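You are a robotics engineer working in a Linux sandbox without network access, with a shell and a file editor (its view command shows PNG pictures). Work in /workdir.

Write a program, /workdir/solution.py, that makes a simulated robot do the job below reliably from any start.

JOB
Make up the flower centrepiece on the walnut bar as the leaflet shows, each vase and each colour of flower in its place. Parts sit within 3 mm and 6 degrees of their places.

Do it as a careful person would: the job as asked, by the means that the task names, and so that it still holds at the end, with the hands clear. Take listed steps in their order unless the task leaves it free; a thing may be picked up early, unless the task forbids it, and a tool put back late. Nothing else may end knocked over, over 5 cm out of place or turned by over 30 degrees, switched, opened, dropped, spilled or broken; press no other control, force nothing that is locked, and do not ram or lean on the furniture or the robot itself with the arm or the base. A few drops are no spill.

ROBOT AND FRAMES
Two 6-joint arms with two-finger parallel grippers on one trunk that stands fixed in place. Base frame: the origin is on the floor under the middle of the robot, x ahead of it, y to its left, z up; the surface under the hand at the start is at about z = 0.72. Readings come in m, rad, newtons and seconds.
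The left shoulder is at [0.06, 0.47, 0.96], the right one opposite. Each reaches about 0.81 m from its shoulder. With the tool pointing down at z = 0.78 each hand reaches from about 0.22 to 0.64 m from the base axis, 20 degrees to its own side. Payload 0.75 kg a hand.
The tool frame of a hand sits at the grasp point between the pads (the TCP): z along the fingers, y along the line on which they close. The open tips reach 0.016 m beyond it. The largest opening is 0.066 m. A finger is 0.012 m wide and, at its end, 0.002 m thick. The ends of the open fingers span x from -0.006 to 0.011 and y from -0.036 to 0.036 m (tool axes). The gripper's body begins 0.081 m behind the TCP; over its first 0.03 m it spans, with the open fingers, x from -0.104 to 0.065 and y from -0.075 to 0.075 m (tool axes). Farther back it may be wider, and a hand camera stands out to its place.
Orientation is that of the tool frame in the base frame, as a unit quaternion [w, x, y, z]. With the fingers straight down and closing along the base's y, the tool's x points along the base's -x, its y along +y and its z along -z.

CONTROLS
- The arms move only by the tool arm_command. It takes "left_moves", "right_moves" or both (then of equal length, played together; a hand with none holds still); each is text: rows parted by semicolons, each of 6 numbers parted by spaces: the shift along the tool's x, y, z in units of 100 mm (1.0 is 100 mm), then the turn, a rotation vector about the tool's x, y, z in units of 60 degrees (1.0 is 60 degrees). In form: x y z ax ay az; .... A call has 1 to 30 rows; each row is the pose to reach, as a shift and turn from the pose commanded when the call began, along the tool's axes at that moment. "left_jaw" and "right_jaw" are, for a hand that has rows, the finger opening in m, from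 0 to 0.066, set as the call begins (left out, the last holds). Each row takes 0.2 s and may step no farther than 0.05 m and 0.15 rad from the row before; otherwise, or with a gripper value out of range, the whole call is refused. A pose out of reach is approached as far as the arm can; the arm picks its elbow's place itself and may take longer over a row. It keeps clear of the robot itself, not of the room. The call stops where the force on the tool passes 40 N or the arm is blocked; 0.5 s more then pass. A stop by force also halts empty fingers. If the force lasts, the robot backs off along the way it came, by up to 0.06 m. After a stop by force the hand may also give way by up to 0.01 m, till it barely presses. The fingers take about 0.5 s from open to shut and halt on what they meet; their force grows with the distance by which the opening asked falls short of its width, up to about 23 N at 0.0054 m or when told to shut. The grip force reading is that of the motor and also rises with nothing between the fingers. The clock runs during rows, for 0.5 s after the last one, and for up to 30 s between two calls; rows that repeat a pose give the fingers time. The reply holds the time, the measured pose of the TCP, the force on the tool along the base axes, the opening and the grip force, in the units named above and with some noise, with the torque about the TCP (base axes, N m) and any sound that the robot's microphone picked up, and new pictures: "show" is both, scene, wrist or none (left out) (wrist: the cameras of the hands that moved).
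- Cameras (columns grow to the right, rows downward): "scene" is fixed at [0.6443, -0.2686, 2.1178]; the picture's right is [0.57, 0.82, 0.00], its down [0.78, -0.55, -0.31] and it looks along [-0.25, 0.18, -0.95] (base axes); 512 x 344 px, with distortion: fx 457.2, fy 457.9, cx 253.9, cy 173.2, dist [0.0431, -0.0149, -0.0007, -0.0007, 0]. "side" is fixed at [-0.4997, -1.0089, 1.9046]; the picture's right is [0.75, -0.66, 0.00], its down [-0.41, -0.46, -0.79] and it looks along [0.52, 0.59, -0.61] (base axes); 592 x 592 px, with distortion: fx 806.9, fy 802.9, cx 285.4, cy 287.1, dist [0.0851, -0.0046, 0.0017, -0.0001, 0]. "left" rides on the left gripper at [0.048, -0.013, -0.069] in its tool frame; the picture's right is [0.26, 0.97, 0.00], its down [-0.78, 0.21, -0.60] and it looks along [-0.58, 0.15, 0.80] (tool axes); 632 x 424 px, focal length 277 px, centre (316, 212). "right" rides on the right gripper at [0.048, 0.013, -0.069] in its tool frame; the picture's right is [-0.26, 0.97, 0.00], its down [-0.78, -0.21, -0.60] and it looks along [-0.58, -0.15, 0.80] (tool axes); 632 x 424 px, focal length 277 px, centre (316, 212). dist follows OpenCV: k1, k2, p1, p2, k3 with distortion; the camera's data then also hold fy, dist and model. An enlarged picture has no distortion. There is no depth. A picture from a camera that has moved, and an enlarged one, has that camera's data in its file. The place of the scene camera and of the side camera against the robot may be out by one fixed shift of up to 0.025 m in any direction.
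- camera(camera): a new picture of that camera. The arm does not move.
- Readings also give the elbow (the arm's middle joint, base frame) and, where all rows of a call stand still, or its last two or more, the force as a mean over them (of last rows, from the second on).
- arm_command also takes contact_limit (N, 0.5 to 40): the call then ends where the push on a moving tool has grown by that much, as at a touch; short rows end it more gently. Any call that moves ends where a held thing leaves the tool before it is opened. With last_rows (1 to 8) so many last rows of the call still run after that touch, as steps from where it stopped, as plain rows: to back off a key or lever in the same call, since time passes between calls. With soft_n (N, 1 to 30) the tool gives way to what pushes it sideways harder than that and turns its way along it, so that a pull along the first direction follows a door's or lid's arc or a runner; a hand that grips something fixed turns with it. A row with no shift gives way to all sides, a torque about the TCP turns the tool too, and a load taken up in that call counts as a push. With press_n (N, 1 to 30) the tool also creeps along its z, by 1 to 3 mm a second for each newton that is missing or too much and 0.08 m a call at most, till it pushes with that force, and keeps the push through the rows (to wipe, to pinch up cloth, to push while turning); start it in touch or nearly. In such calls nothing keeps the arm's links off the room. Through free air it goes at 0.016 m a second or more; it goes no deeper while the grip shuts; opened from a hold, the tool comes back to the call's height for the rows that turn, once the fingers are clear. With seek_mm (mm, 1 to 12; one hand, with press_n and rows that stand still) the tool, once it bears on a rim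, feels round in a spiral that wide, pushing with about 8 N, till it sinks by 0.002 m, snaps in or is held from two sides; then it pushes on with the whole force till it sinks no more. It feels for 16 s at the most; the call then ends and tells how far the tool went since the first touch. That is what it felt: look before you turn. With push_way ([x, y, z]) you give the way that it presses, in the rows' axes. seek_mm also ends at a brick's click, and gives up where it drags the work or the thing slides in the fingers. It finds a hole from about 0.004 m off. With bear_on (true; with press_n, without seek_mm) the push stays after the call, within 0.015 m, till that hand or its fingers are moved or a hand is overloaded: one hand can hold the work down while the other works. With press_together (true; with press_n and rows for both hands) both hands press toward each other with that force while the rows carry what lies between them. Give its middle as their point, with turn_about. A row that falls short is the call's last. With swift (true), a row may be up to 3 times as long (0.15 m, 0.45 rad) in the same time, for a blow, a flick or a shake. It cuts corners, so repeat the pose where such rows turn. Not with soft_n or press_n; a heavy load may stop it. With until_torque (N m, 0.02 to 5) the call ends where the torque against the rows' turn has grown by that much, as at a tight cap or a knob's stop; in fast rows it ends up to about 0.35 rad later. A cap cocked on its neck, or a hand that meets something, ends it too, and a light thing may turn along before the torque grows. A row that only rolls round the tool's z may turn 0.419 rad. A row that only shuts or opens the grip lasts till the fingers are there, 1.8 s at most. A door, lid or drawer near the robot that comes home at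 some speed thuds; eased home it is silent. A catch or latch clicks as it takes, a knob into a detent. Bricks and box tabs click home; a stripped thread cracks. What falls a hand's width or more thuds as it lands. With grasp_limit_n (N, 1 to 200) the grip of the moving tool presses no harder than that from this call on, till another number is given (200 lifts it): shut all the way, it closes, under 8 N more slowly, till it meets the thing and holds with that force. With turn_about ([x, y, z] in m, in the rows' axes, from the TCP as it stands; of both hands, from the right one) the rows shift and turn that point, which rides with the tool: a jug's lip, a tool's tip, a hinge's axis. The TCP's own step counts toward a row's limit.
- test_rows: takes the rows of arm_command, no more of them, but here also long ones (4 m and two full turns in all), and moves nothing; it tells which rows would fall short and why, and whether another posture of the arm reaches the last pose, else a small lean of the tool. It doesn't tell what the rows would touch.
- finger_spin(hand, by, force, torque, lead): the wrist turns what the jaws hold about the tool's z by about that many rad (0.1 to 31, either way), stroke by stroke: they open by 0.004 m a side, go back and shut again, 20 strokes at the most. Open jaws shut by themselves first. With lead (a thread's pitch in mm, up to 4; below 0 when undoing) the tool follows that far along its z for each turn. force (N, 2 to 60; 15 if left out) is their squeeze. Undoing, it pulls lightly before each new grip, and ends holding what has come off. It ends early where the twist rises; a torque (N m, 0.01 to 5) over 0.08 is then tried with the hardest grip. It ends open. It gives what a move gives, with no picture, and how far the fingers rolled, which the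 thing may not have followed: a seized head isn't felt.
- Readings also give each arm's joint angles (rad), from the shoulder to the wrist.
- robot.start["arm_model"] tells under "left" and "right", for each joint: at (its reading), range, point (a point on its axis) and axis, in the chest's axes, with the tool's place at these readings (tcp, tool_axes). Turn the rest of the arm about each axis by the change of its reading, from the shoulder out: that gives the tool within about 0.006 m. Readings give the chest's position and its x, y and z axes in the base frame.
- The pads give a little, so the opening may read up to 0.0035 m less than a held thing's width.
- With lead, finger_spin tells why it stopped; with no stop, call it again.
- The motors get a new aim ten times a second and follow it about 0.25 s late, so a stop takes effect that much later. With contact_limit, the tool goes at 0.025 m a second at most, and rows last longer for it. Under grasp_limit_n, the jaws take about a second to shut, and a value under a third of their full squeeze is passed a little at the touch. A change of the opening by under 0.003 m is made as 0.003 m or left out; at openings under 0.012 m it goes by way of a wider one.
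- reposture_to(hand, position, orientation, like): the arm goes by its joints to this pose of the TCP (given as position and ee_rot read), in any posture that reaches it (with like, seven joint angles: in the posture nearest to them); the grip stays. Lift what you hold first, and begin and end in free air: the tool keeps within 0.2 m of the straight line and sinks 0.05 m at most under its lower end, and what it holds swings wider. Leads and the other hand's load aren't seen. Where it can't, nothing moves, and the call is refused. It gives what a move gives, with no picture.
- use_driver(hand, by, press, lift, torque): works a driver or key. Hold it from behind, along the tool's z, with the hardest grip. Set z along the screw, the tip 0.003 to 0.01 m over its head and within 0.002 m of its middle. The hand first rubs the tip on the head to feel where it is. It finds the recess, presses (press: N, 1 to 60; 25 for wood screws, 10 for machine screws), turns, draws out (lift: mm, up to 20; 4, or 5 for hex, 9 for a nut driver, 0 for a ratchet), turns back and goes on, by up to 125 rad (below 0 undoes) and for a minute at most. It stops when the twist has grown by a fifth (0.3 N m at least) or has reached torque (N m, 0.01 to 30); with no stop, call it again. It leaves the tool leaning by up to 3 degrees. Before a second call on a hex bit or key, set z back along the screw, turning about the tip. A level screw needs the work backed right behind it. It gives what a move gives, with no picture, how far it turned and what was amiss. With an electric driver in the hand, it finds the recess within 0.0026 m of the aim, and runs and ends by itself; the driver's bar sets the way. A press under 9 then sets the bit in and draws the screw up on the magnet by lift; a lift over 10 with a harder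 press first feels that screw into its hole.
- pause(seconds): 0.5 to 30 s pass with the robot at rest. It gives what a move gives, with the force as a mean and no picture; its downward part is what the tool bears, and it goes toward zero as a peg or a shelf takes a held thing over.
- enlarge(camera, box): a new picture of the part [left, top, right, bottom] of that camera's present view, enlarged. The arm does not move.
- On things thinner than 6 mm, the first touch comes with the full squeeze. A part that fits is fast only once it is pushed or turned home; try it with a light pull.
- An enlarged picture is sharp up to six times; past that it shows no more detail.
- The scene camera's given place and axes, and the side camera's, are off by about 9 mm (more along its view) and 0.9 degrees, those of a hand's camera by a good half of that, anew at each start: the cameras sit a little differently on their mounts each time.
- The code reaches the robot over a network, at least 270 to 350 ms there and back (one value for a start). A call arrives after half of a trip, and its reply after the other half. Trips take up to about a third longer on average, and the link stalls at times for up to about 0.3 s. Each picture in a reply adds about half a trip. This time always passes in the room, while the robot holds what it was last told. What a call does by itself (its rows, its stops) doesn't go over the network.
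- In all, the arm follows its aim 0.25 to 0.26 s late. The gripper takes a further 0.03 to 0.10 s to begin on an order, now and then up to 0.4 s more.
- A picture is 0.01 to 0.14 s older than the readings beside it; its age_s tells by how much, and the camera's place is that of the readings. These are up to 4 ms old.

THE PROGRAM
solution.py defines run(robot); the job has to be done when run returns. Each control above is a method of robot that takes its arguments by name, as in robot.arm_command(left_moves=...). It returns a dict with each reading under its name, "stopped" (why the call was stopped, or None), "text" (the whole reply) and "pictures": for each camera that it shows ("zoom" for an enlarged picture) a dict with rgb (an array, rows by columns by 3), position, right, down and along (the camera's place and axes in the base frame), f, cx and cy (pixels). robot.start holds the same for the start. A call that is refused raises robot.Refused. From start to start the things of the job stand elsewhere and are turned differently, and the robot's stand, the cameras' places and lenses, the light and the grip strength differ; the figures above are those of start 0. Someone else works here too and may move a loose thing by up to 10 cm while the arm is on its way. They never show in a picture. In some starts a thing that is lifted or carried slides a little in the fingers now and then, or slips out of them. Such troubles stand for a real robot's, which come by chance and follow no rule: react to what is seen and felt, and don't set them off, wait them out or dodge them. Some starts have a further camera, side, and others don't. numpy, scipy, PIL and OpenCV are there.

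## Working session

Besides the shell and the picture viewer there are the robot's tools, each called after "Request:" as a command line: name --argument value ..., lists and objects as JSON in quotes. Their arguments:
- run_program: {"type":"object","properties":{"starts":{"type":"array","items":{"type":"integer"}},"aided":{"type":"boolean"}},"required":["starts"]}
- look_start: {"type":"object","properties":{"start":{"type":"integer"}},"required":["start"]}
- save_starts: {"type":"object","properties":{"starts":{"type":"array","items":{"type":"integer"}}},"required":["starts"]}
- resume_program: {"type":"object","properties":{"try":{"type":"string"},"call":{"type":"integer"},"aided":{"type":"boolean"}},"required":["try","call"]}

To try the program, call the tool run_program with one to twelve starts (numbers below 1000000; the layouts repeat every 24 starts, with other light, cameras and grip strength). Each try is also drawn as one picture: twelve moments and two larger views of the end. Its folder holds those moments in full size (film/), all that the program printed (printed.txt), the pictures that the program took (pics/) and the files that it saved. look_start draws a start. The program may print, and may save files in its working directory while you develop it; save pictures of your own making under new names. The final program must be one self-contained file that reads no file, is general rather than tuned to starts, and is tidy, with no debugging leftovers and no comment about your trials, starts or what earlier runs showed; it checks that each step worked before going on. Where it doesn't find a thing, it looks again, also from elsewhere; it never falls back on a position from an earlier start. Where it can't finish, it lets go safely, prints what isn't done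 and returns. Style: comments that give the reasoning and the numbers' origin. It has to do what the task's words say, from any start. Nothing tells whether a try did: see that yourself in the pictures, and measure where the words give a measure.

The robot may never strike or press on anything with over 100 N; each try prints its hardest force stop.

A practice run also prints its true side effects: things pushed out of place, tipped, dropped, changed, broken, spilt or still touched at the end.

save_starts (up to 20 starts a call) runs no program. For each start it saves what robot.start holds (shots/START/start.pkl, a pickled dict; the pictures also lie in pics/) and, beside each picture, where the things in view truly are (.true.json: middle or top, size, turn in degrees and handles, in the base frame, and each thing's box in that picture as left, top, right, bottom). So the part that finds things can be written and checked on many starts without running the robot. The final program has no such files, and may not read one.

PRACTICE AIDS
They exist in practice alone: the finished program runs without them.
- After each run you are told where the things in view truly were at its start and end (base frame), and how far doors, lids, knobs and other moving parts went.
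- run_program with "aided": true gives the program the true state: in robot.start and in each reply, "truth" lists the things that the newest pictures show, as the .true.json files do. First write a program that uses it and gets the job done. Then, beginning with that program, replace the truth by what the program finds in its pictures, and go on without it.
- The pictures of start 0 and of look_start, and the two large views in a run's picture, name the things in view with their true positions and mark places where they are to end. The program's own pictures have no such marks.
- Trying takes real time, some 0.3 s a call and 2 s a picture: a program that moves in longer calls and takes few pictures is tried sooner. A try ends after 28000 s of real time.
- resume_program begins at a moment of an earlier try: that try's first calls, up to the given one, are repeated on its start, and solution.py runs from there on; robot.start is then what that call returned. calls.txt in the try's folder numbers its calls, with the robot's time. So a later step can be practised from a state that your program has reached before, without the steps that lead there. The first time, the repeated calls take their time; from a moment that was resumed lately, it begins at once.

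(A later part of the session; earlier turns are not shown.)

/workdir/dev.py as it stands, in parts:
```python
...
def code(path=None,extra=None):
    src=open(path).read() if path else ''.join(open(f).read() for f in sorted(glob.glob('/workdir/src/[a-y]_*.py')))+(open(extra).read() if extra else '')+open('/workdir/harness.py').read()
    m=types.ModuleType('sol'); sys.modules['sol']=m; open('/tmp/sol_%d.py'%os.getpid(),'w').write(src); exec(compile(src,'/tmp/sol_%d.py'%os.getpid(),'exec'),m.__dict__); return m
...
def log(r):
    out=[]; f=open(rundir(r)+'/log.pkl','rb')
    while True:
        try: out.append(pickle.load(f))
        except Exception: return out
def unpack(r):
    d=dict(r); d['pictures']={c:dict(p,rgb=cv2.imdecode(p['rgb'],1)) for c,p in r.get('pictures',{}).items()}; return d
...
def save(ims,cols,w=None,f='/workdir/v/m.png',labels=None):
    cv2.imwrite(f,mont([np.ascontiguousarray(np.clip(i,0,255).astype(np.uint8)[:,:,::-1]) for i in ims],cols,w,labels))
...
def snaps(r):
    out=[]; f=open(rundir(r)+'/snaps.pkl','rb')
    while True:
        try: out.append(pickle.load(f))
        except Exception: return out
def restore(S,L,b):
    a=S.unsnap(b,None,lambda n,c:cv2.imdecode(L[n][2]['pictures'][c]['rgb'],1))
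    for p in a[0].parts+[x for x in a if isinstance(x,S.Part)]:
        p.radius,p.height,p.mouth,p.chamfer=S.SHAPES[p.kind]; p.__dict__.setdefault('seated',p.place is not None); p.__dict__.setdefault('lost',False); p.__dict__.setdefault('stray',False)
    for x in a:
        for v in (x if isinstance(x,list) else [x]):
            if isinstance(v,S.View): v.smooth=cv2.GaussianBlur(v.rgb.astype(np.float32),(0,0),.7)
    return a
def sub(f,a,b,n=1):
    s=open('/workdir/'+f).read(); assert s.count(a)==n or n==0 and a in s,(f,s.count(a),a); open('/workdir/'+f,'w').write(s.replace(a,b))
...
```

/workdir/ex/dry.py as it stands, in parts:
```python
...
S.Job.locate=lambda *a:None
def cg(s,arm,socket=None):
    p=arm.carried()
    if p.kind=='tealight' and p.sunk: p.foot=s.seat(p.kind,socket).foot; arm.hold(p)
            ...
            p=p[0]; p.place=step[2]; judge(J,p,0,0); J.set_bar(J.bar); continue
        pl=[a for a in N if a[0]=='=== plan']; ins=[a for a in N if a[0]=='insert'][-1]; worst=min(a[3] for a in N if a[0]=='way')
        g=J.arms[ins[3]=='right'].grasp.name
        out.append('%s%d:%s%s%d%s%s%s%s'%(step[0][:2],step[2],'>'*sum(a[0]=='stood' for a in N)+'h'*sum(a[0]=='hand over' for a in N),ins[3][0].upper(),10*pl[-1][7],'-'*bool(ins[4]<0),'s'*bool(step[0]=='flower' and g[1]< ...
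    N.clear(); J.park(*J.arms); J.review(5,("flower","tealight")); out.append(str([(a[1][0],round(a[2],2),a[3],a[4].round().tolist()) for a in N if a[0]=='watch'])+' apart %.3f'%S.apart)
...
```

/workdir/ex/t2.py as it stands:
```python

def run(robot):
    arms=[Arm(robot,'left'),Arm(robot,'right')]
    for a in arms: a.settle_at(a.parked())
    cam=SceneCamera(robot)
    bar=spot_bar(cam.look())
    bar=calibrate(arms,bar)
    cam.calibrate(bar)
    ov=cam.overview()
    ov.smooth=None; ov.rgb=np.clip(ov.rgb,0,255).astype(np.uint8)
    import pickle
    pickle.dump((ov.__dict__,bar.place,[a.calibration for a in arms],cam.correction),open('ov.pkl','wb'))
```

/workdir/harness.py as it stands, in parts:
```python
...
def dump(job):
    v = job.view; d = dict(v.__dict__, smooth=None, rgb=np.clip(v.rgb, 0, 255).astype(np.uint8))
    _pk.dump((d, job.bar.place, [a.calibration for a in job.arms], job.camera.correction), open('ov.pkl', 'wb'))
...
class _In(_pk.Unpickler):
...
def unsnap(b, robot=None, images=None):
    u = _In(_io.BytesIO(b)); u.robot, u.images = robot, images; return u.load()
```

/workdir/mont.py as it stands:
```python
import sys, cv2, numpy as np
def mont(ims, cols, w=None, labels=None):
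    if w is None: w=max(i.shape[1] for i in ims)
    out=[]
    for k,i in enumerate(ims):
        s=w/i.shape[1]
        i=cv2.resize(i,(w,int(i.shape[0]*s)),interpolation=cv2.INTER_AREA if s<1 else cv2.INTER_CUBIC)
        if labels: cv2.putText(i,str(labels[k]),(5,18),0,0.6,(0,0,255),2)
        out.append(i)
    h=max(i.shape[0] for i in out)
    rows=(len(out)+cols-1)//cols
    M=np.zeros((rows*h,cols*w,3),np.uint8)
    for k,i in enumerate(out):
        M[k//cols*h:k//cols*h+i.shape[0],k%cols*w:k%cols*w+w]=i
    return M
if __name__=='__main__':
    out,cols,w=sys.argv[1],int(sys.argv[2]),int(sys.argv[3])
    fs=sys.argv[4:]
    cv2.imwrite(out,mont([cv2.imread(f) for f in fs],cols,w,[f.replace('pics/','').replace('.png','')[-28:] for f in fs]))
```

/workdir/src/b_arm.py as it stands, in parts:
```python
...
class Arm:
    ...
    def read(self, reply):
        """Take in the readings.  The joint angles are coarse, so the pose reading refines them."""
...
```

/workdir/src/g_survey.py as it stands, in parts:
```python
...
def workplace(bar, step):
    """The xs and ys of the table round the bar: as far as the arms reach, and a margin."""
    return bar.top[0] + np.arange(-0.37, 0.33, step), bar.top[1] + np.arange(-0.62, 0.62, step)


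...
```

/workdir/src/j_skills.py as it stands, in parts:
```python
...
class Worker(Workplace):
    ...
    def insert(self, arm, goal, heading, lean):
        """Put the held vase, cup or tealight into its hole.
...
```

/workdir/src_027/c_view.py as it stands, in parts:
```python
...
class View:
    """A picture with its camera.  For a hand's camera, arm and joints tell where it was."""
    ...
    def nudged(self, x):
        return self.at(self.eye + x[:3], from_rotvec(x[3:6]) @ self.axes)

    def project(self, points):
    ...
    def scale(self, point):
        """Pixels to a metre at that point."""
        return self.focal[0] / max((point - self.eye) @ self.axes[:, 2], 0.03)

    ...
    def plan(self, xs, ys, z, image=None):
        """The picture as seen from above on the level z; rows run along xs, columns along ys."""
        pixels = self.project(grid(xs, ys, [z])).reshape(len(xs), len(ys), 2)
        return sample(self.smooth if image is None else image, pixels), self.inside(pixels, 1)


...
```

```bash
cd /workdir; cat dev.py; python3 - <<'E'
import dev
dev.sub('ex/dry.py','def cg(s,arm,socket=None):','def cg(s,arm,socket=None,more=()):')
dev.sub('ex/dry.py',"pl=[a for a in N if a[0]=='=== plan']","pl=[a for a in N if a[0]=='=== plan']")
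dev.sub('ex/dry.py',"10*pl[-1][7]","10*pl[-1][7]")
E
(OMP_NUM_THREADS=1 timeout 550 python3 ex/dry.py 0 7 16 > /tmp/d1.txt 2>&1 &) ; OMP_NUM_THREADS=1 timeout 550 python3 ex/dry.py 19 22 1 > /tmp/d2.txt 2>&1; sleep 5; cat /tmp/d1.txt /tmp/d2.txt
```

```text
"""offline helpers: S=code() current sources; log(run); replay(run, upto)"""
import glob,pickle,cv2,numpy as np,types,sys,os
from mont import mont
def code(path=None,extra=None):
    src=open(path).read() if path else ''.join(open(f).read() for f in sorted(glob.glob('/workdir/src/[a-y]_*.py')))+(open(extra).read() if extra else '')+open('/workdir/harness.py').read()
    m=types.ModuleType('sol'); sys.modules['sol']=m; open('/tmp/sol_%d.py'%os.getpid(),'w').write(src); exec(compile(src,'/tmp/sol_%d.py'%os.getpid(),'exec'),m.__dict__); return m
def rundir(r): return sorted(glob.glob(f'/workdir/runs/*{r}'))[-1]
def log(r):
    out=[]; f=open(rundir(r)+'/log.pkl','rb')
    while True:
        try: out.append(pickle.load(f))
        except Exception: return out
def unpack(r):
    d=dict(r); d['pictures']={c:dict(p,rgb=cv2.imdecode(p['rgb'],1)) for c,p in r.get('pictures',{}).items()}; return d
class Halt(BaseException): pass
class Replay:
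    class Refused(Exception): pass
    def __init__(s,L,S,upto=10**9): s.L=L; s.i=0; s.start=unpack(L[0][2]); s.upto=upto; s.S=S
    def __getattr__(s,name):
        def call(**k):
            if s.i>=s.upto or s.i+1>=len(s.L): raise Halt()
            s.i+=1; n,a,r=s.L[s.i]; s.S._S['n']=s.i
            if n!=name: print('DIVERGED at',s.i,n,name); raise Halt()
            if 'refused' in r: raise s.Refused(r['refused'])
            return unpack(r)
        return call
def save(ims,cols,w=None,f='/workdir/v/m.png',labels=None):
    cv2.imwrite(f,mont([np.ascontiguousarray(np.clip(i,0,255).astype(np.uint8)[:,:,::-1]) for i in ims],cols,w,labels))
def draw(sight,x,im=None,k=1):
    view,thing=sight.model(x); im=cv2.resize(view.rgb,None,fx=k,fy=k,interpolation=cv2.INTER_CUBIC) if im is None else im
    px=view.project(thing.outline(view.eye).points); good=np.zeros(len(px),bool); good[np.where(sight.used)[0][abs(sight.misses(x))<1]]=True
    for p,g in zip(px[sight.shown],good[sight.shown]): cv2.circle(im,tuple(np.round((p+.5)*k-.5).astype(int)),max(1,k//2+(k>3)*int(view.focal[0]>400)),(0,255,0) if g else (255,0,255),-1)
    return im
def snaps(r):
    out=[]; f=open(rundir(r)+'/snaps.pkl','rb')
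    while True:
        try: out.append(pickle.load(f))
        except Exception: return out
def restore(S,L,b):
    a=S.unsnap(b,None,lambda n,c:cv2.imdecode(L[n][2]['pictures'][c]['rgb'],1))
    for p in a[0].parts+[x for x in a if isinstance(x,S.Part)]:
        p.radius,p.height,p.mouth,p.chamfer=S.SHAPES[p.kind]; p.__dict__.setdefault('seated',p.place is not None); p.__dict__.setdefault('lost',False); p.__dict__.setdefault('stray',False)
    for x in a:
        for v in (x if isinstance(x,list) else [x]):
            if isinstance(v,S.View): v.smooth=cv2.GaussianBlur(v.rgb.astype(np.float32),(0,0),.7)
    return a
def sub(f,a,b,n=1):
    s=open('/workdir/'+f).read(); assert s.count(a)==n or n==0 and a in s,(f,s.count(a),a); open('/workdir/'+f,'w').write(s.replace(a,b))
def crops(S,part,views,Z,size=(600,460),raw=False):
    sights,x=S._S['last'][:2]; ims=[]
    for i,v in enumerate(views):
        k=4; im=cv2.resize(v.rgb,None,fx=k,fy=k,interpolation=cv2.INTER_CUBIC)
        if not raw:
            for sg in sights[i::len(views)]: im=draw(sg,x,im,k)
        c=v.project(part.foot+part.axis*(part.height+part.sunk)/2)*k; h=Z*v.scale(part.middle)*k/2; g=size[1]/2/h
        im=cv2.warpAffine(im,np.array([[g,0,size[0]/2-g*c[0]],[0,g,size[1]/2-g*c[1]]]),size,flags=cv2.INTER_AREA)
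        ims.append(im[::-1,::-1] if v.axes[2,1]>0 else im)
    return ims
0 [ 0.48 -0.03 -1.4 ] 119s 5186 rows ta1:L10 ta3:L7 ta5:>R10 sh0:L9 sh2:L5 sh4:>R7 sh6:>R9 cu7:L8 cu8:R8 cu9:R8 te7:L8 te8:L6 te9:>R7 fl3:R10 fl1:hL8! fl5:R10 fl0:hL7 fl6:R7 fl2:R6 fl4:R7 [('l', np.float64(0.64), np.float64(0.17), [4.0, 46.0]), ('r', np.float64(0.48), np.float64(0.26), [25.0, 36.0])] apart 0.009
7 [ 0.59 -0.03 -1.76] 76s 5269 rows ta1:L6 ta3:L4 ta5:>R9 sh0:L6 sh2:L4 sh4:>R4 sh6:>R9 cu7:L6 cu8:R6 cu9:R8 te7:L6 te8:R6 te9:>R7 fl3:R6 fl1:hL8 fl5:R9 fl0:hL7 fl6:R8 fl2:hL5 fl4:R5 [('l', np.float64(0.7), np.float64(0.17), [4.0, 28.0]), ('r', np.float64(0.58), np.float64(0.26), [-3.0, 28.0])] apart 0.012
19 [ 0.46 -0.04 -1.69] 116s 5063 rows ta1:L10 ta3:L8 ta5:>R10 sh0:L9 sh2:L6 sh4:>R7 sh6:>R9 cu7:L8 cu8:R8 cu9:R8 te7:L7 te8:L7 te9:>R7 fl3:R9 fl1:R7 fl5:R10 fl0:hL7 fl6:R7 fl2:R5 fl4:R7 [('l', np.float64(0.66), np.float64(0.17), [0.0, 36.0]), ('r', np.float64(0.57), np.float64(0.26), [-9.0, 28.0])] apart 0.013
22 [ 0.59 -0.1  -1.77] 81s 5439 rows ('NB pull', 'right', np.float64(0.042), 0.012, array([0., 0., 0.])) ('NB pulled', array([-41.2,   8.3,   0. ])) ta1:L4 ta3:>R8 ta5:>R10 sh0:L5 sh2:>R2 sh4:>R6 sh6:>R9 cu7:L5 cu8:R7 cu9:R8 te7:L5 te8:R6 te9:>R8 fl3:R9 fl1:R4 fl5:R9 fl0:hL5 fl6:R7 fl2:R3 fl4:R6 [('l', np.float64(0.7), np.float64(0.17), [0.0, 36.0]), ('r', np.float64(0.58), np.float64(0.26), [-7.0, 28.0])] apart 0.012
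1 [ 0.6  -0.08 -1.66] 80s 5458 rows ta1:L5 ta3:>R7 ta5:>R9 sh0:L5 sh2:>R1 sh4:>R5 sh6:>R8 cu7:L5 cu8:R6 cu9:R8 te7:L5 te8:>R6 te9:>R7 fl3:R8 fl1:R4 fl5:R10 fl0:hL6 fl6:R7 fl2:R3 fl4:R6 [('l', np.float64(0.71), np.float64(0.17), [-5.0, 28.0]), ('r', np.float64(0.57), np.float64(0.26), [-12.0, 28.0])] apart 0.009
```

```bash
cd /workdir; cat /tmp/d1.txt | tail -1; cat ex/t11.py; cat ex/sum.py; grep -h -E "NB lost|no longer|NB hunt|NB stray|NB mouth" runs/02[57]*/notes.txt | cut -c1-150 | head -40; grep -l "NB lost" runs/02[57]*/notes.txt
```

```text
16 [ 0.48 -0.02 -1.38] 89s 4871 rows ta1:L10 ta3:L8 ta5:>R10 sh0:L9 sh2:L5 sh4:>R7 sh6:>R9 cu7:L8 cu8:R8 cu9:R8 te7:L8 te8:L7 te9:R7 fl3:R10 fl1:R8 fl5:R10 fl0:hL7 fl6:R7 fl2:R6 fl4:R7 [('l', np.float64(0.65), np.float64(0.17), [3.0, 46.0]), ('r', np.float64(0.5), np.float64(0.26), [25.0, 28.0])] apart 0.009


def _truth(job, part):
    T = job.robot.camera(camera='scene').get('truth', [])
    key = {'tall': 'tall', 'short': 'short', 'flower': 'chrys', 'cup': 'cup', 'tealight': 'tea'}[part.kind]
    T = [t for t in T if key in t['name']]
    if T:
        t = min(T, key=lambda t: norm(np.array(t['centre']) - part.middle))
        note('NB true', (1000 * (np.array(t['centre']) - part.middle)).round(), 'tilt', t['tilt'], np.degrees(angle_between(part.axis, UP)).round())


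def _work(self):
    self.persist(self.prepare, lambda: True)
    dump(self)
    self.persist(self.draw_bar_near, lambda: True)
    rng = np.random.default_rng(int(abs(self.robot.start['left_position'][0]) * 1e4))
    kinds = [('short', None), ('flower', ['red', 'white', 'yellow'][rng.integers(3)]), ('tall', None), ('flower', ['red', 'white', 'yellow'][rng.integers(3)]), ('cup', None), ('tealight', None)]
    for kind, colour in kinds:
        try:
            P = [p for p in self.parts if (p.kind, p.colour) == (kind, colour) and not p.stray]
            O = [(o.merit, p, o) for p in P for o in self.options(p, self.grasps(kind), False)[:1]]
            if not O: continue
            _, part, o = max(O, key=lambda x: x[0]); arm = o.grasp.arm
            self.take(part, o.grasp, o.heading)
            for _ in range(300):
                spot = np.array([self.bar.top[0] + rng.uniform(-.16, .03), self.bar.top[1] + arm.out * rng.uniform(0, .3), TABLE + rng.uniform(.05, .08)])
                axis = unit(UP + rng.normal(size=3) * .3 * [1, 1, 0])
                if spot[0] < .33 or nearest([p for p in self.parts if p is not part], spot * [1, 1, 0] + .74 * UP) < (.075 if part.height > .05 else .04): continue
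                op = self.options(part.at(spot, axis), [arm.grasp], True)
                if op: break
            self.travel(arm, arm.solve(*arm.grasp.pose(spot, op[0].heading, axis)))
            arm.set_jaw(JAW_MAX); arm.set_jaw(0); note('NB dropped', kind, colour, spot.round(2)); self.recover()
            self.setbacks = 0; before = [p for p in self.parts if p.stray]
            self.survey()
            if missing(self.parts):
                self.setbacks = 2; self.survey(); self.setbacks = 0
            if missing(self.parts):
                note('NB NOT FOUND'); _truth(self, part); break
            for part in [p for p in self.parts if p.stray and p not in before]:
                _truth(self, part)
                O = self.options(part, self.grasps(kind), False)
                note('NB options', len(O), O and (O[0].grasp.name, round(O[0].merit, 2)))
                if O:
                    self.take(part, O[0].grasp, O[0].heading); arm = O[0].grasp.arm
                    note('NB retaken', arm.width)
                    if kind == 'flower': self.put_aside(arm)
                    else:
                        for spot in itertools.islice(self.free_spots(part), 20):
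                            op = self.options(spot, [arm.grasp], True)
                            if op: break
                        try: self.stand_down(arm, spot, op[0].heading)
                        except Replan: self.stand_down(arm, spot, op[0].heading)
                    self.survey(); note('NB after', missing(self.parts), sum(p.stray for p in self.parts))
        except Setback as e:
            note('SETBACK', e); self.recover()
            if self.holder(): self.put_aside(self.holder())
            self.survey()
Job.work = _work
import sys,glob,re,math
for d in sorted(glob.glob('/workdir/runs/%s*'%sys.argv[1])):
    o=[]; t=open(d+'/notes.txt').read().splitlines()
    for l in t:
        m=re.match(r'\[(\d+) (\d+)s\] (.*)',l)
        if not m: continue
        n,x=m[1],m[3]; w=x.split()
        if w[0]=='inserted': o.append('%s%s'%(w[1][:2],w[2])+('x%d@%s'%(int(w[3])+1,n) if w[3]!='0' else ''))
        elif w[0]=='stood': o.append('>')
        elif w[0]=='hand': o.append('H')
        elif w[0]=='REPLAN': o.append('R@'+n)
        elif w[0]=='NB': o.append('<%s@%s>'%(x[3:90],n))
        elif w[0]=='SETBACK': o.append('{%s@%s}'%(x[8:70],n))
        elif w[0]=='TRUTH': o.append('\n   '+x)
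        elif w[0]=='Traceback': o.append('CRASH '+t[-3][:80])
        elif w[0]=='END' and w[1]!='real':
            v=[float(f) for f in re.findall(r'-?\d+\.\d*',x)]; tilt=math.hypot(v[3],v[4])
            if w[1]=='flower': o.append('%.1fd'%tilt)
            if max(abs(v[0]),abs(v[1]),abs(v[2]))>1.8+1.2*(w[1]=='flower') or tilt>2.5+3*(w[1]=='flower') or v[5]<.6: o.append('(%s@%s)'%(' '.join('%g'%round(f,1) for f in v),n))
        elif w[0]=='END': o.append('| %ss sim, %s real'%(m[2],w[2]))
    print(d.split('_')[-1],' '.join(o).replace('the flower does not sit right','X').replace('{the ','{')[:int(sys.argv[2]) if len(sys.argv)>2 else 1500]); [print(x) for x in o if 'TRUTH' in x and len(' '.join(o))>1500]
[2025 4044s] NB lost flower [0.253 0.482 0.96 ] 0.0000
[289 704s] NB lost short [0.459 0.249 0.8  ] 0.0000
[157 365s] NB lost tall [0.588 0.365 0.819] 0.0000
[753 1820s] NB hunt tealight None
[783 1896s] NB stray tealight [ 0.471 -0.168  0.775] [ 0.44 -0.46 -0.77] 0.4026
[790 1928s] NB stray tealight [ 0.509 -0.254  0.744] [-0.73  0.02 -0.68] 0.3471
[795 1950s] NB stray tealight [ 0.414 -0.127  0.76 ] [-0.68 -0.12 -0.73] 0.4016
[1274 2984s] NB hunt cup None
[1304 3061s] NB stray cup [ 0.459 -0.165  0.777] [0.13 0.03 0.99] 0.3533
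[1304 3061s] NB hunt tealight None
[1332 3132s] NB stray tealight [ 0.464 -0.171  0.758] [ 0.03 -0.71 -0.71] 0.3871
[1656 3743s] NB hunt cup None
[1686 3820s] NB stray cup [ 0.462 -0.165  0.777] [0.15 0.02 0.99] 0.4033
[1686 3820s] NB hunt tealight None
[1714 3890s] NB stray tealight [ 0.462 -0.172  0.76 ] [-0.02 -0.49 -0.87] 0.3542
[1098 2600s] NB hunt flower red
[1126 2679s] NB stray flower [ 0.594 -0.225  0.728] [-0.06  0.99  0.11] 0.3886
[290 696s] NB lost short [0.512 0.369 0.836] 0.0000
[303 706s] NB hunt short None
[308 735s] NB stray short [0.468 0.382 0.732] [-0.97  0.23 -0.01] 0.9558
[310 745s] NB mouth 0.9295
[1133 2753s] NB lost flower [0.497 0.279 0.944] 0.0000
[1145 2763s] NB hunt flower white
[1149 2784s] NB stray flower [0.588 0.357 0.724] [-0.08 -0.99  0.12] 0.2452
[1155 2828s] NB stray flower [0.58  0.343 0.735] [-0.16 -0.96  0.24] 0.3493
[1163 2878s] NB stray flower [ 0.232 -0.459  0.78 ] [-0.02 -0.67 -0.74] 0.4548
[1167 2907s] NB stray flower [ 0.351 -0.497  0.733] [-0.13 -0.99  0.1 ] 0.3182
[1255 3152s] NB hunt flower white
[1259 3173s] NB stray flower [0.615 0.234 0.731] [-0.13  0.99  0.11] 0.5444
[1266 3202s] NB hunt flower white
[1270 3222s] NB stray flower [0.589 0.291 0.789] [ 0.23  0.01 -0.97] 0.9364
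[85 204s] NB hunt short None
[89 233s] NB stray short [ 0.547 -0.371  0.788] [ 0.71 -0.37 -0.6 ] 0.2000
[94 262s] NB stray short [ 0.372 -0.324  0.803] [-0.06  0.09  0.99] 0.3319
[141 363s] NB hunt short None
[145 388s] NB stray short [ 0.545 -0.372  0.795] [-0.59  0.31  0.75] 0.4214
[150 415s] NB stray short [ 0.372 -0.328  0.802] [0.   0.03 1.  ] 0.3755
[163 442s] NB hunt short None
[167 469s] NB stray short [ 0.543 -0.369  0.791] [ 0.69 -0.39 -0.61] 0.2983
[172 500s] NB stray short [ 0.385 -0.333  0.794] [ 0.18 -0.16  0.97] 0.3273
runs/025_start24/notes.txt
runs/025_start30/notes.txt
runs/025_start34/notes.txt
runs/027_start63/notes.txt
```

```bash
cd /workdir; for r in 025_start24 025_start30 025_start34 027_start63; do echo == $r; grep -n -B6 -A3 "NB lost" runs/$r/notes.txt | cut -c1-130; done; grep -l "NB hunt" runs/027*/notes.txt; python3 ex/sum.py 027_start49 500;  python3 ex/sum.py 027_start33 500
```

```text
== 025_start24
1196-[2023 4034s] measure flower [[57, 74], [42, 45], [42, 44], [0, 4], [55, 55], [62, 80]] [-1.5 -2.  -0.1 25.7 28.3 -0.2  0.4 -1
1197-[2023 4034s] lowered [ 4.6 -6.4  5.9] [-1.5  0.1]
1198-[2024 4039s] SETBACK the stem missed the vase
1199-[2024 4039s] way left 0.7800 0.0199
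1200-[2025 4044s] STOP left stopped in row 19 (left hand): the held thing left the tool; the commanded pose is now the measured on
1201-[2025 4044s] SETBACK the left arm stopped: stopped in row 19 (left hand): the held thing left the tool; the commanded pose is
1202:[2025 4044s] NB lost flower [0.253 0.482 0.96 ] 0.0000
1203-[2026 4045s] way right 0.7800 0.0558
1204-[2027 4051s] TRUTH 16 ch1:6/8 ch2:6/8 ch3:5/6 ch4:6/8 ch5:5/8 ch6:6/9 ch7:146/81
1205-[2027 4051s] END real 3456 s cpu 400 s
== 025_start30
217-[284 693s] locate [-0.5 -0.9 -0.5] 0.8582
218-[287 699s] shut [-1.8  0.7  0.4] 0.0248
219-[288 700s] === plan short None 4 held 0.7129 direct 0 relay 0.7021
220-[288 700s] way left 0.8700 0.0069
221-[289 704s] STOP left stopped in row 5 (left hand): the held thing left the tool; the commanded pose is now the measured one
222-[289 704s] SETBACK the left arm stopped: stopped in row 5 (left hand): the held thing left the tool; the commanded pose is now
223:[289 704s] NB lost short [0.459 0.249 0.8  ] 0.0000
224-[289 704s] way left 0.7800 0.0838
225-[292 710s] find_bar 333 346 [ 0.2 -0.1 -0.8]
226-[295 710s] survey False 20 {'white': 2, 'red': 3, 'short': 2, 'yellow': 2, 'tealight': 3, 'cup': 3}
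== 025_start34
100-[150 351s] locate [-0.2 -0.1 -0.4] 0.9451
101-[155 359s] shut [-0.9  0.4 -1.2] 0.0243
102-[156 361s] === plan tall None 5 held 1.0719 direct 0 relay 1.0707
103-[156 361s] way left 0.9300 0.0062
104-[157 365s] STOP left stopped in row 5 (left hand): the held thing left the tool; the commanded pose is now the measured one
105-[157 365s] SETBACK the left arm stopped: stopped in row 5 (left hand): the held thing left the tool; the commanded pose is now
106:[157 365s] NB lost tall [0.588 0.365 0.819] 0.0000
107-[157 365s] way left 0.7800 0.1000
108-[160 371s] find_bar 422 422 [-0.2 -0.2 -0.8]
109-[164 371s] survey False 20 {'white': 2, 'red': 3, 'short': 4, 'tall': 1, 'yellow': 2, 'tealight': 3, 'cup': 3}
== 027_start63
222-[283 683s] locate [ 1.1 -3.4  0.2] 0.9744
223-[288 691s] shut [ 0. -0. -0.] 0.0240
224-[289 692s] === plan short None 2 held 0.7304 direct 0.7298 relay 0
225-[289 692s] way left 0.9600 0.0060
226-[290 696s] STOP left stopped in row 6 (left hand): the held thing left the tool; the commanded pose is now the measured one
227-[290 696s] SETBACK the left arm stopped: stopped in row 6 (left hand): the held thing left the tool; the commanded pose is now
228:[290 696s] NB lost short [0.512 0.369 0.836] 0.0000
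229-[291 697s] way left 0.9600 0.0020
230-[295 706s] find_bar 418 419 [-0.5 -0.6 -5. ]
231-[303 706s] survey True 19 {'white': 2, 'red': 3, 'short': 2, 'yellow': 2, 'tealight': 3, 'cup': 3}
--
908-[1130 2745s] find_bar 193 196 [ 0.2  0.7 -3.3]
909-[1132 2745s] survey False 20 {'white': 2}
910-[1132 2745s] === plan flower white 2 held 0.5193 direct 0.3937 relay 0
911-[1132 2745s] way left 1.0800 0.0160
912-[1133 2753s] STOP left stopped in row 20 (left hand): the held thing left the tool; the commanded pose is now the measured one
913-[1133 2753s] SETBACK the left arm stopped: stopped in row 20 (left hand): the held thing left the tool; the commanded pose is 
914:[1133 2753s] NB lost flower [0.497 0.279 0.944] 0.0000
915-[1134 2756s] way left 1.1400 0.0020
916-[1137 2763s] find_bar 194 196 [ 0.2  0.7 -3.3]
917-[1145 2763s] survey True 19 {'white': 1}
runs/027_start40/notes.txt
runs/027_start43/notes.txt
runs/027_start63/notes.txt
runs/027_start65/notes.txt
start49 ta1 > R@174 ta3 {fingers did not close on the tall@227} > R@277 ta5 sh0 R@368 > R@404 R@412 > R@447 sh2 > R@533 sh4 > sh6 cu7x2@684 cu8 cu9 te7 > te8 > te9 fl3 2.6d fl1 1.6d R@1112 fl5 8.3d (3 -3.2 0.7 -3.4 7.6 0.9@1134) {X@1134} fl5 8.5d (-0.3 -5 0.6 0.5 8.5 0.9@1171) {X@1171} fl5 2.9d H R@1237 H R@1259 fl0 2.0d fl6 3.0d R@1368 H R@1395 fl2 2.4d fl4 3.6d <inspect@1500> 2.5d 3.0d 2.4d 2.9d 3.2d 3.4d 3.9d 
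   TRUTH 16 ch0:5/2 ch1:5/3 ch2:5/3 ch3:5/3 ch4:5/3 ch5:5/3 ch6:5/4 | 3584s sim, 2664 real
start33 ta1 ta3 > R@215 ta5 sh0 R@300 {right hand finds no place to look from@302} R@316 > R@354 sh2 R@402 sh4 > sh6 cu7 cu8 cu9 te7 te8x2@677 > te9 fl3 8.5d (1.2 -4.3 0.4 -3.5 7.7 0.9@786) {X@786} fl3 3.0d H fl1 3.3d R@905 fl5 3.7d H fl0 3.5d fl6 3.2d H fl2 2.4d fl4 3.4d <inspect@1141> 3.5d 3.5d 2.3d 3.1d 3.4d 3.9d 3.2d 
   TRUTH 16 ch0:6/3 ch1:5/3 ch2:4/2 ch3:4/3 ch4:5/3 ch5:5/4 ch6:5/3 | 2850s sim, 2179 real
```

```bash
cd /workdir; cat > ex/s1.py <<'E'
"""redo fit_stray on all saved snaps whose true answer is known: RUN_start:call ..."""
import sys; sys.path.insert(0,'/workdir')
import dev,numpy as np,time
S=dev.code(); N=[]; S.note=lambda *a:N.append(a)
for r in sys.argv[1:]:
    r,*calls=r.split(':'); L=dev.log(r)
    for n,tag,b in dev.snaps(r):
        if tag=='stray' and (not calls or str(n) in calls):
            J,part,above,point,views=dev.restore(S,L,b); t=time.time(); N.clear()
            if above.arm is None:
                import pickle
                above=None
            print(r,n,part.kind,part.colour,point.round(3),'above' if above else 'no above')
E
python3 ex/s1.py 027_start63 027_start43; grep -h -E "NB (dropped|stray|true|NOT|options|retaken|after|mouth)" runs/026*/notes.txt | cut -c1-100 | head -70; ls ex; ls runs | tail -30 | tr '\n' ' '
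```

```text
027_start63 308 short None [0.468 0.382 0.735] no above
027_start63 1149 flower white [0.594 0.29  0.735] no above
027_start63 1155 flower white [0.583 0.293 0.735] above
027_start63 1163 flower white [ 0.23  -0.491  0.735] above
027_start63 1167 flower white [ 0.359 -0.552  0.735] above
027_start63 1259 flower white [0.594 0.29  0.735] no above
027_start63 1270 flower white [0.594 0.29  0.735] no above
027_start43 1126 flower red [ 0.58  -0.176  0.735] no above
[110 307s] NB dropped short None [0.59 0.04 0.78]
[127 345s] NB stray short [0.583 0.077 0.763] [-0.06  1.   -0.01] 0.8793
[130 362s] NB mouth 0.9601
[133 371s] NB true [ 0.  5. -0.] tilt 91 90.0000
[133 371s] NB options 1 (('left', 0.066, 74), np.float64(0.31))
[144 400s] NB retaken 0.0241
[173 468s] NB after [] 0
[185 508s] NB dropped flower red [ 0.47 -0.33  0.78]
[217 569s] NB NOT FOUND
[218 569s] NB true [  37. -102.  -49.] tilt 4 4.0000
[88 253s] NB dropped short None [0.58 0.04 0.79]
[104 289s] NB stray short [0.572 0.044 0.762] [-0.9   0.27  0.34] 0.5781
[109 320s] NB stray short [ 0.543 -0.421  0.792] [ 0.38  0.78 -0.5 ] 0.5833
[115 358s] NB stray short [ 0.61  -0.385  0.8  ] [-0.81  0.03  0.58] 0.6506
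[118 377s] NB mouth -0.1140
[122 392s] NB true [-36. 429. -41.] tilt 65 125.0000
[122 392s] NB options 0 []
[135 430s] NB dropped flower white [ 0.59 -0.26  0.78]
[152 467s] NB stray flower [0.313 0.073 0.758] [ 0.11  0.99 -0.13] 0.4074
[157 504s] NB stray flower [ 0.303 -0.033  0.782] [-0.03 -0.24  0.97] 0.4143
[161 537s] NB stray flower [ 0.552 -0.022  0.782] [ 0.51 -0.85 -0.12] 0.4855
[178 599s] NB stray flower [0.382 0.138 0.768] [-0.62  0.06  0.79] 0.3295
[182 630s] NB stray flower [ 0.279 -0.098  0.789] [-0.12  0.64 -0.76] 0.3903
[186 662s] NB stray flower [ 0.547 -0.014  0.775] [ 0.53 -0.85  0.01] 0.3812
[207 752s] NB dropped tall None [ 0.59 -0.01  0.77]
[224 791s] NB stray tall [ 0.27  -0.048  0.77 ] [ 0.01 -0.    1.  ] 0.4706
[228 812s] NB stray tall [0.514 0.002 0.749] [ 0.66 -0.67  0.33] 0.9206
[231 830s] NB mouth 0.7753
[236 848s] NB stray flower [0.36  0.191 0.764] [-0.2  -0.82  0.53] 0.2331
[241 886s] NB stray flower [ 0.303 -0.033  0.788] [-0.03 -0.2   0.98] 0.3852
[257 939s] NB stray flower [0.318 0.201 0.775] [ 0.44 -0.74 -0.5 ] 0.3347
[262 974s] NB stray flower [ 0.295 -0.012  0.774] [-0.12 -0.61  0.78] 0.4609
[270 1021s] NB stray flower [0.577 0.008 0.787] [-0.51 -0.58  0.64] 0.5056
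[277 1064s] NB true [ 2. -1.  0.] tilt 109 109.0000
[277 1064s] NB options 0 []
[294 1102s] NB stray flower [0.332 0.177 0.787] [ 0.13 -0.51 -0.85] 0.2710
[299 1138s] NB stray flower [ 0.303 -0.034  0.787] [-0.01 -0.1   1.  ] 0.3324
[315 1203s] NB dropped cup None [ 0.58 -0.3   0.78]
[331 1237s] NB stray flower [0.321 0.083 0.736] [ 0.28  0.96 -0.  ] 0.1691
[336 1269s] NB stray flower [ 0.303 -0.031  0.781] [-0.02 -0.18  0.98] 0.3817
[352 1321s] NB stray flower [0.364 0.199 0.733] [-0.27 -0.94  0.22] 0.4145
[357 1358s] NB stray flower [ 0.299 -0.002  0.78 ] [-0.04 -0.67  0.74] 0.4933
[366 1410s] NB stray flower [ 0.569 -0.061  0.794] [-0.73  0.47  0.5 ] 0.3730
[373 1459s] NB stray flower [ 0.468 -0.626  0.761] [-0.71  0.56  0.43] 0.3750
[377 1496s] NB NOT FOUND
[378 1496s] NB true [-103.  294.  -56.] tilt 0 10.0000
[89 254s] NB dropped short None [0.44 0.07 0.77]
[104 287s] NB stray short [0.389 0.094 0.731] [-0.99  0.15 -0.  ] 0.9483
[106 299s] NB mouth 0.9411
[108 305s] NB true [-1.  2.  2.] tilt 90 90.0000
[108 305s] NB options 0 []
[120 348s] NB dropped flower red [ 0.5  -0.18  0.77]
[137 385s] NB stray flower [0.611 0.049 0.733] [-0.14 -0.97  0.18] 0.5000
[142 420s] NB stray flower [ 0.603 -0.057  0.724] [-0.2   0.95  0.24] 0.5779
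[159 478s] NB stray flower [0.61  0.042 0.73 ] [-0.1  -0.99  0.09] 0.6206
[161 502s] NB true [-19. -48.  57.] tilt 180 85.0000
[161 502s] NB options 0 []
[175 538s] NB dropped tall None [ 0.49 -0.01  0.79]
[190 571s] NB stray tall [0.487 0.058 0.763] [0.03 1.   0.  ] 0.9299
[193 588s] NB mouth 0.7385
[195 595s] NB true [1. 2. 0.] tilt 90 90.0000
[195 595s] NB options 6 (('left', 0.068, 75), np.float64(0.24))
[204 624s] NB retaken 0.0241
[221 662s] NB stray tall [0.39  0.056 0.779] [-0.45 -0.72  0.53] 0.4735
[225 684s] NB stray tall [0.435 0.101 0.78 ] [-0.87 -0.22  0.43] 0.4651
[239 734s] NB dropped flower yellow [ 0.45 -0.14  0.77]
[254 766s] NB stray tall [0.388 0.054 0.785] [-0.4  -0.8   0.44] 0.4846
[258 788s] NB stray tall [0.441 0.103 0.785] [-0.51  0.66  0.55] 0.5870
[262 810s] NB stray flower [ 0.596 -0.207  0.725] [-0.09  0.98  0.17] 0.3063
[278 866s] NB stray tall [0.391 0.051 0.778] [-0.6  -0.64  0.48] 0.6132
a1.py
a2.py
a3.py
a4.py
a5.py
a6.py
bar.py
base.py
common.py
cupdim.py
d2.py
d3.py
d5.py
dim.py
dry.py
e1.py
e2.py
e3.py
f1.py
fb.py
fl.py
fl2.py
fl3.py
g1.py
g2.py
h1.py
h2.py
h3.py
hand.py
k1.py
k2.py
k3.py
k4.py
k5.py
k6.py
m3.py
m4.py
ms.py
ms2.py
p1.py
p2.py
p3.py
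r1.py
r2.py
redo.py
res.py
rp.py
s1.py
s2.py
sum.py
t1.py
t10.py
t11.py
t2.py
t3.py
t4.py
t5.py
t6.py
t7.py
t8.py
t9.py
tips.py
txt.py
vis.py
025_start24 025_start26 025_start27 025_start28 025_start29 025_start30 025_start31 025_start32 025_start34 025_start35 025_start36 025_start37 026_start22 026_start25 026_start38 026_start39 026_start41 026_start46 027_start33 027_start40 027_start42 027_start43 027_start44 027_start45 027_start47 027_start49 027_start62 027_start63 027_start65 027_start70 
```

```bash
cd /workdir; cat ex/k1.py ex/s2.py; python3 - <<'E'
import dev
L=dev.log('026_start22')
for n,a,r in L:
    if 'truth' in r and n=='camera':
        T=[t for t in r['truth'] if 'chrys' in t['name']]
        if T: print(T[0]); break
E
```

```text
import sys; sys.path.insert(0,'/workdir')
from dev import *
S=code(); d,place,cal,corr=pickle.load(open(rundir(sys.argv[1])+'/ov.pkl','rb'))
v=S.View.__new__(S.View); v.__dict__=d; v.smooth=cv2.GaussianBlur(v.rgb.astype(np.float32),(0,0),.7)
bar=S.Bar(*place); block=S.spot_block(v,bar); leaf=S.spot_leaflet(v,bar)
P=S.spot_parts(v,bar,block,leaf,[]); im=v.rgb.copy()
for p in P: cv2.circle(im,tuple(np.round(v.project(p.top)).astype(int)),3,(255,0,255),-1); print(p.kind,p.colour,p.foot.round(3))
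xs,ys=S.workplace(bar,.001); image=S.colours(v)
for score,c in S.round_things(v,xs,ys,S.TABLE+.09,(.009,.0128))[:14]:
    print('%.2f'%score,c.round(3),S.colour_round(v,image,c,np.arange(.002,.013,.002),[10,90]).round(2).tolist())
save([im],1,1240)
import sys; sys.path.insert(0,'/workdir')
import dev,numpy as np,pickle,glob,cv2,time,json,collections
S=dev.code(extra='/workdir/ex/t2.py'); ims=[]
for f in sorted(glob.glob('/workdir/runs/%s*/ov.pkl'%sys.argv[1])):
    d,b,_,_=pickle.load(open(f,'rb')); v=S.View.__new__(S.View); v.__dict__=d; v.smooth=cv2.GaussianBlur(v.rgb.astype(np.float32),(0,0),.7)
    bar=S.Bar(*b); t=time.time(); B=S.spot_block(v,bar); P=S.spot_parts(v,bar,B); Lf=S.spot_leaflet(v,bar)
    n=int(f.split('start')[1].split('/')[0])%24
    T=json.load(open(f'/workdir/shots/{n}/pics/000_scene.true.json'))['things']; tb=[t for t in T if 'bar' in t['name']][0]
    R=S.turn(2,b[2]-np.radians(tb['yaw'])); C=np.array([bar.top+R@(np.array(t['centre'])-tb['centre']) for t in T])
    err=[round(1000*np.min(S.norm(C[:,:2]-p.foot[:2]))) for p in P if p.kind in('tall','short','flower')]
    print(n,dict(collections.Counter(p.colour or p.kind for p in P)),err,B and B.half*2,Lf and (Lf.middle-bar.top).round(3),round(time.time()-t,1))
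{'name': 'chrysanthemum', 'centre': [0.555, -0.41, 0.795], 'size': [0.042, 0.042, 0.134], 'yaw': -66.0, 'tilt': 3, 'foot_top_z': [0.727, 0.864]}
```

```bash
cd /workdir; cat > ex/s1.py <<'E'
"""collect the flower/vase stray snaps with their overview -> v/strays.pkl ; show them"""
import sys,glob,os; sys.path.insert(0,'/workdir')
import dev,numpy as np,time,pickle,cv2
S=dev.code(); N=[]; S.note=lambda *a:N.append(a)
def overview_before(L,n,J):
    best=None
    for i in range(n,0,-1):
        if L[i][0]=='camera' and all(L[i+k][0]=='enlarge' and L[i+k][1]['camera']=='scene' for k in (1,2,3)): break
    xs,ys=S.workplace(J.bar,.001); whole=S.View(dev.unpack(L[i][2])['pictures']['scene']).nudged(J.camera.correction)
    coarse,_=whole.plan(xs,ys,S.TABLE); joined=coarse.copy(); i+=1
    while L[i][0]=='enlarge' and L[i][1]['camera']=='scene':
        t,ins=S.View(dev.unpack(L[i][2])['pictures']['zoom']).nudged(J.camera.correction).plan(xs,ys,S.TABLE)
        joined[ins]=t[ins]*coarse[ins].mean(0)/t[ins].mean(0); i+=1
    return joined
def cases(r,calls=None):
    L=dev.log(r)
    for n,tag,b in dev.snaps(r):
        if tag=='stray' and (not calls or n in calls):
            J,part,above,point,views=dev.restore(S,L,b)
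            if above.arm is None:
                above.rgb=overview_before(L,n,J); above.smooth=cv2.GaussianBlur(above.rgb.astype(np.float32),(0,0),.7)
            T=[t for k in range(n-12,n+1) for t in L[k][2].get('truth',[]) if 'chrys' in t['name'] and t['tilt']>15]
            yield n,J,part,above,point,views,T[-1:] 
if __name__=='__main__':
  for d in sorted(glob.glob('/workdir/runs/02[67]*')):
    r=os.path.basename(d)
    if 'NB stray flower' not in open(d+'/notes.txt').read(): continue
    L=dev.log(r); o=[]
    for n,tag,b in dev.snaps(r):
        if tag=='stray':
            J,part,above,point,views=S.unsnap(b)
            if part.kind=='flower':
                T=[t for k in range(n-40,n+1) for t in L[k][2].get('truth',[]) if 'chrys' in t['name'] and t['tilt']>15]
                T=[t for t in T if np.hypot(*(np.array(t['centre'])-point)[:2])<.085][-1:]
                if T: o.append('%d %s %s t%d %s'%(n,part.colour,point[:2].round(2),T[0]['tilt'],T[0]['centre']))
    print(r,*o,sep='\n   ')
E
python3 ex/s1.py
```

```text
026_start25
   161 white [ 0.58 -0.08] t106 [0.547, -0.023, 0.769]
   186 white [ 0.58 -0.08] t106 [0.547, -0.023, 0.769]
   270 white [ 0.6  -0.08] t102 [0.533, -0.039, 0.765]
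   366 white [ 0.6  -0.08] t102 [0.533, -0.039, 0.765]
026_start38
   137 red [ 0.59 -0.02] t180 [0.591, -0.006, 0.787]
   142 red [0.59 0.  ] t180 [0.591, -0.006, 0.787]
   159 red [ 0.59 -0.02] t180 [0.591, -0.006, 0.787]
   262 yellow [ 0.59 -0.15] t180 [0.594, -0.149, 0.787]
   323 yellow [ 0.59 -0.15] t180 [0.594, -0.149, 0.787]
   333 yellow [ 0.57 -0.15] t180 [0.594, -0.149, 0.787]
026_start39
   136 yellow [0.52 0.09] t91 [0.469, 0.118, 0.771]
   150 yellow [0.52 0.09] t91 [0.469, 0.118, 0.771]
026_start46
   215 white [ 0.78 -0.33] t84 [0.811, -0.373, 0.735]
   329 red [ 0.48 -0.18] t82 [0.421, -0.142, 0.733]
027_start43
   1126 red [ 0.58 -0.18] t97 [0.537, -0.13, 0.747]
027_start63
   1149 white [0.59 0.29] t167 [0.594, 0.288, 0.789]
   1155 white [0.58 0.29] t167 [0.594, 0.288, 0.789]
   1259 white [0.59 0.29] t167 [0.594, 0.288, 0.789]
   1270 white [0.59 0.29] t167 [0.594, 0.288, 0.789]
```

```bash
cd /workdir; cat > ex/s3.py <<'E'
import sys; sys.path.insert(0,'/workdir'); sys.path.insert(0,'/workdir/ex')
from s1 import *
C={'026_start25':[161,270],'026_start38':[137,262],'026_start39':[136],'026_start46':[215,329],'027_start43':[1126],'027_start63':[1149,1259]}
out=[]
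for r,c in C.items():
    L=dev.log(r)
    for n,J,part,above,point,views,T in cases(r,c):
        T=[t for k in range(n-40,n+1) for t in L[k][2].get('truth',[]) if 'chrys' in t['name'] and t['tilt']>15 and np.hypot(*(np.array(t['centre'])-point)[:2])<.085][-1]
        out.append((r,n,J,part,above,point,views,T))
import io
class P(pickle.Pickler):
    def persistent_id(s,o):
        if isinstance(o,type) and getattr(S,o.__name__,None) is o and o.__module__=='sol': return ('cls',o.__name__)
for x in out:
    for a in x[2].arms: a.view=None
    x[2].camera.whole=None; x[2].view=None
P(open('/workdir/v/strays.pkl','wb')).dump(out)
E
python3 ex/s3.py; cat > ex/s4.py <<'E'
import sys; sys.path.insert(0,'/workdir')
import dev,numpy as np,pickle,cv2,time
S=dev.code(); N=[]; S.note=lambda *a:N.append(a)
def load(f='/workdir/v/strays.pkl'): return S._In(open(f,'rb')).load()
if __name__=='__main__':
    ims=[]
    for r,n,J,part,above,point,views,T in [load()[i] for i in map(int,sys.argv[1:])]:
        for k in (0,1):
          for v in [above]+views:
            c=v.project(np.array(T['centre'])); g=200/(.17*v.scale(np.array(T['centre'])))
            R,G,B=np.moveaxis(np.log(v.smooth+12),-1,0); e=2*G-R-B; e=np.dstack([128+(e-np.median(e))*250]*3)
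            ims.append(cv2.warpAffine(e if k else v.rgb.astype(np.float32),np.array([[g,0,110-g*c[0]],[0,g,110-g*c[1]]]),(220,220)))
    dev.save(ims,6)
E
python3 ex/s4.py 0 2 4 6 8
```

```text
(no output)
```

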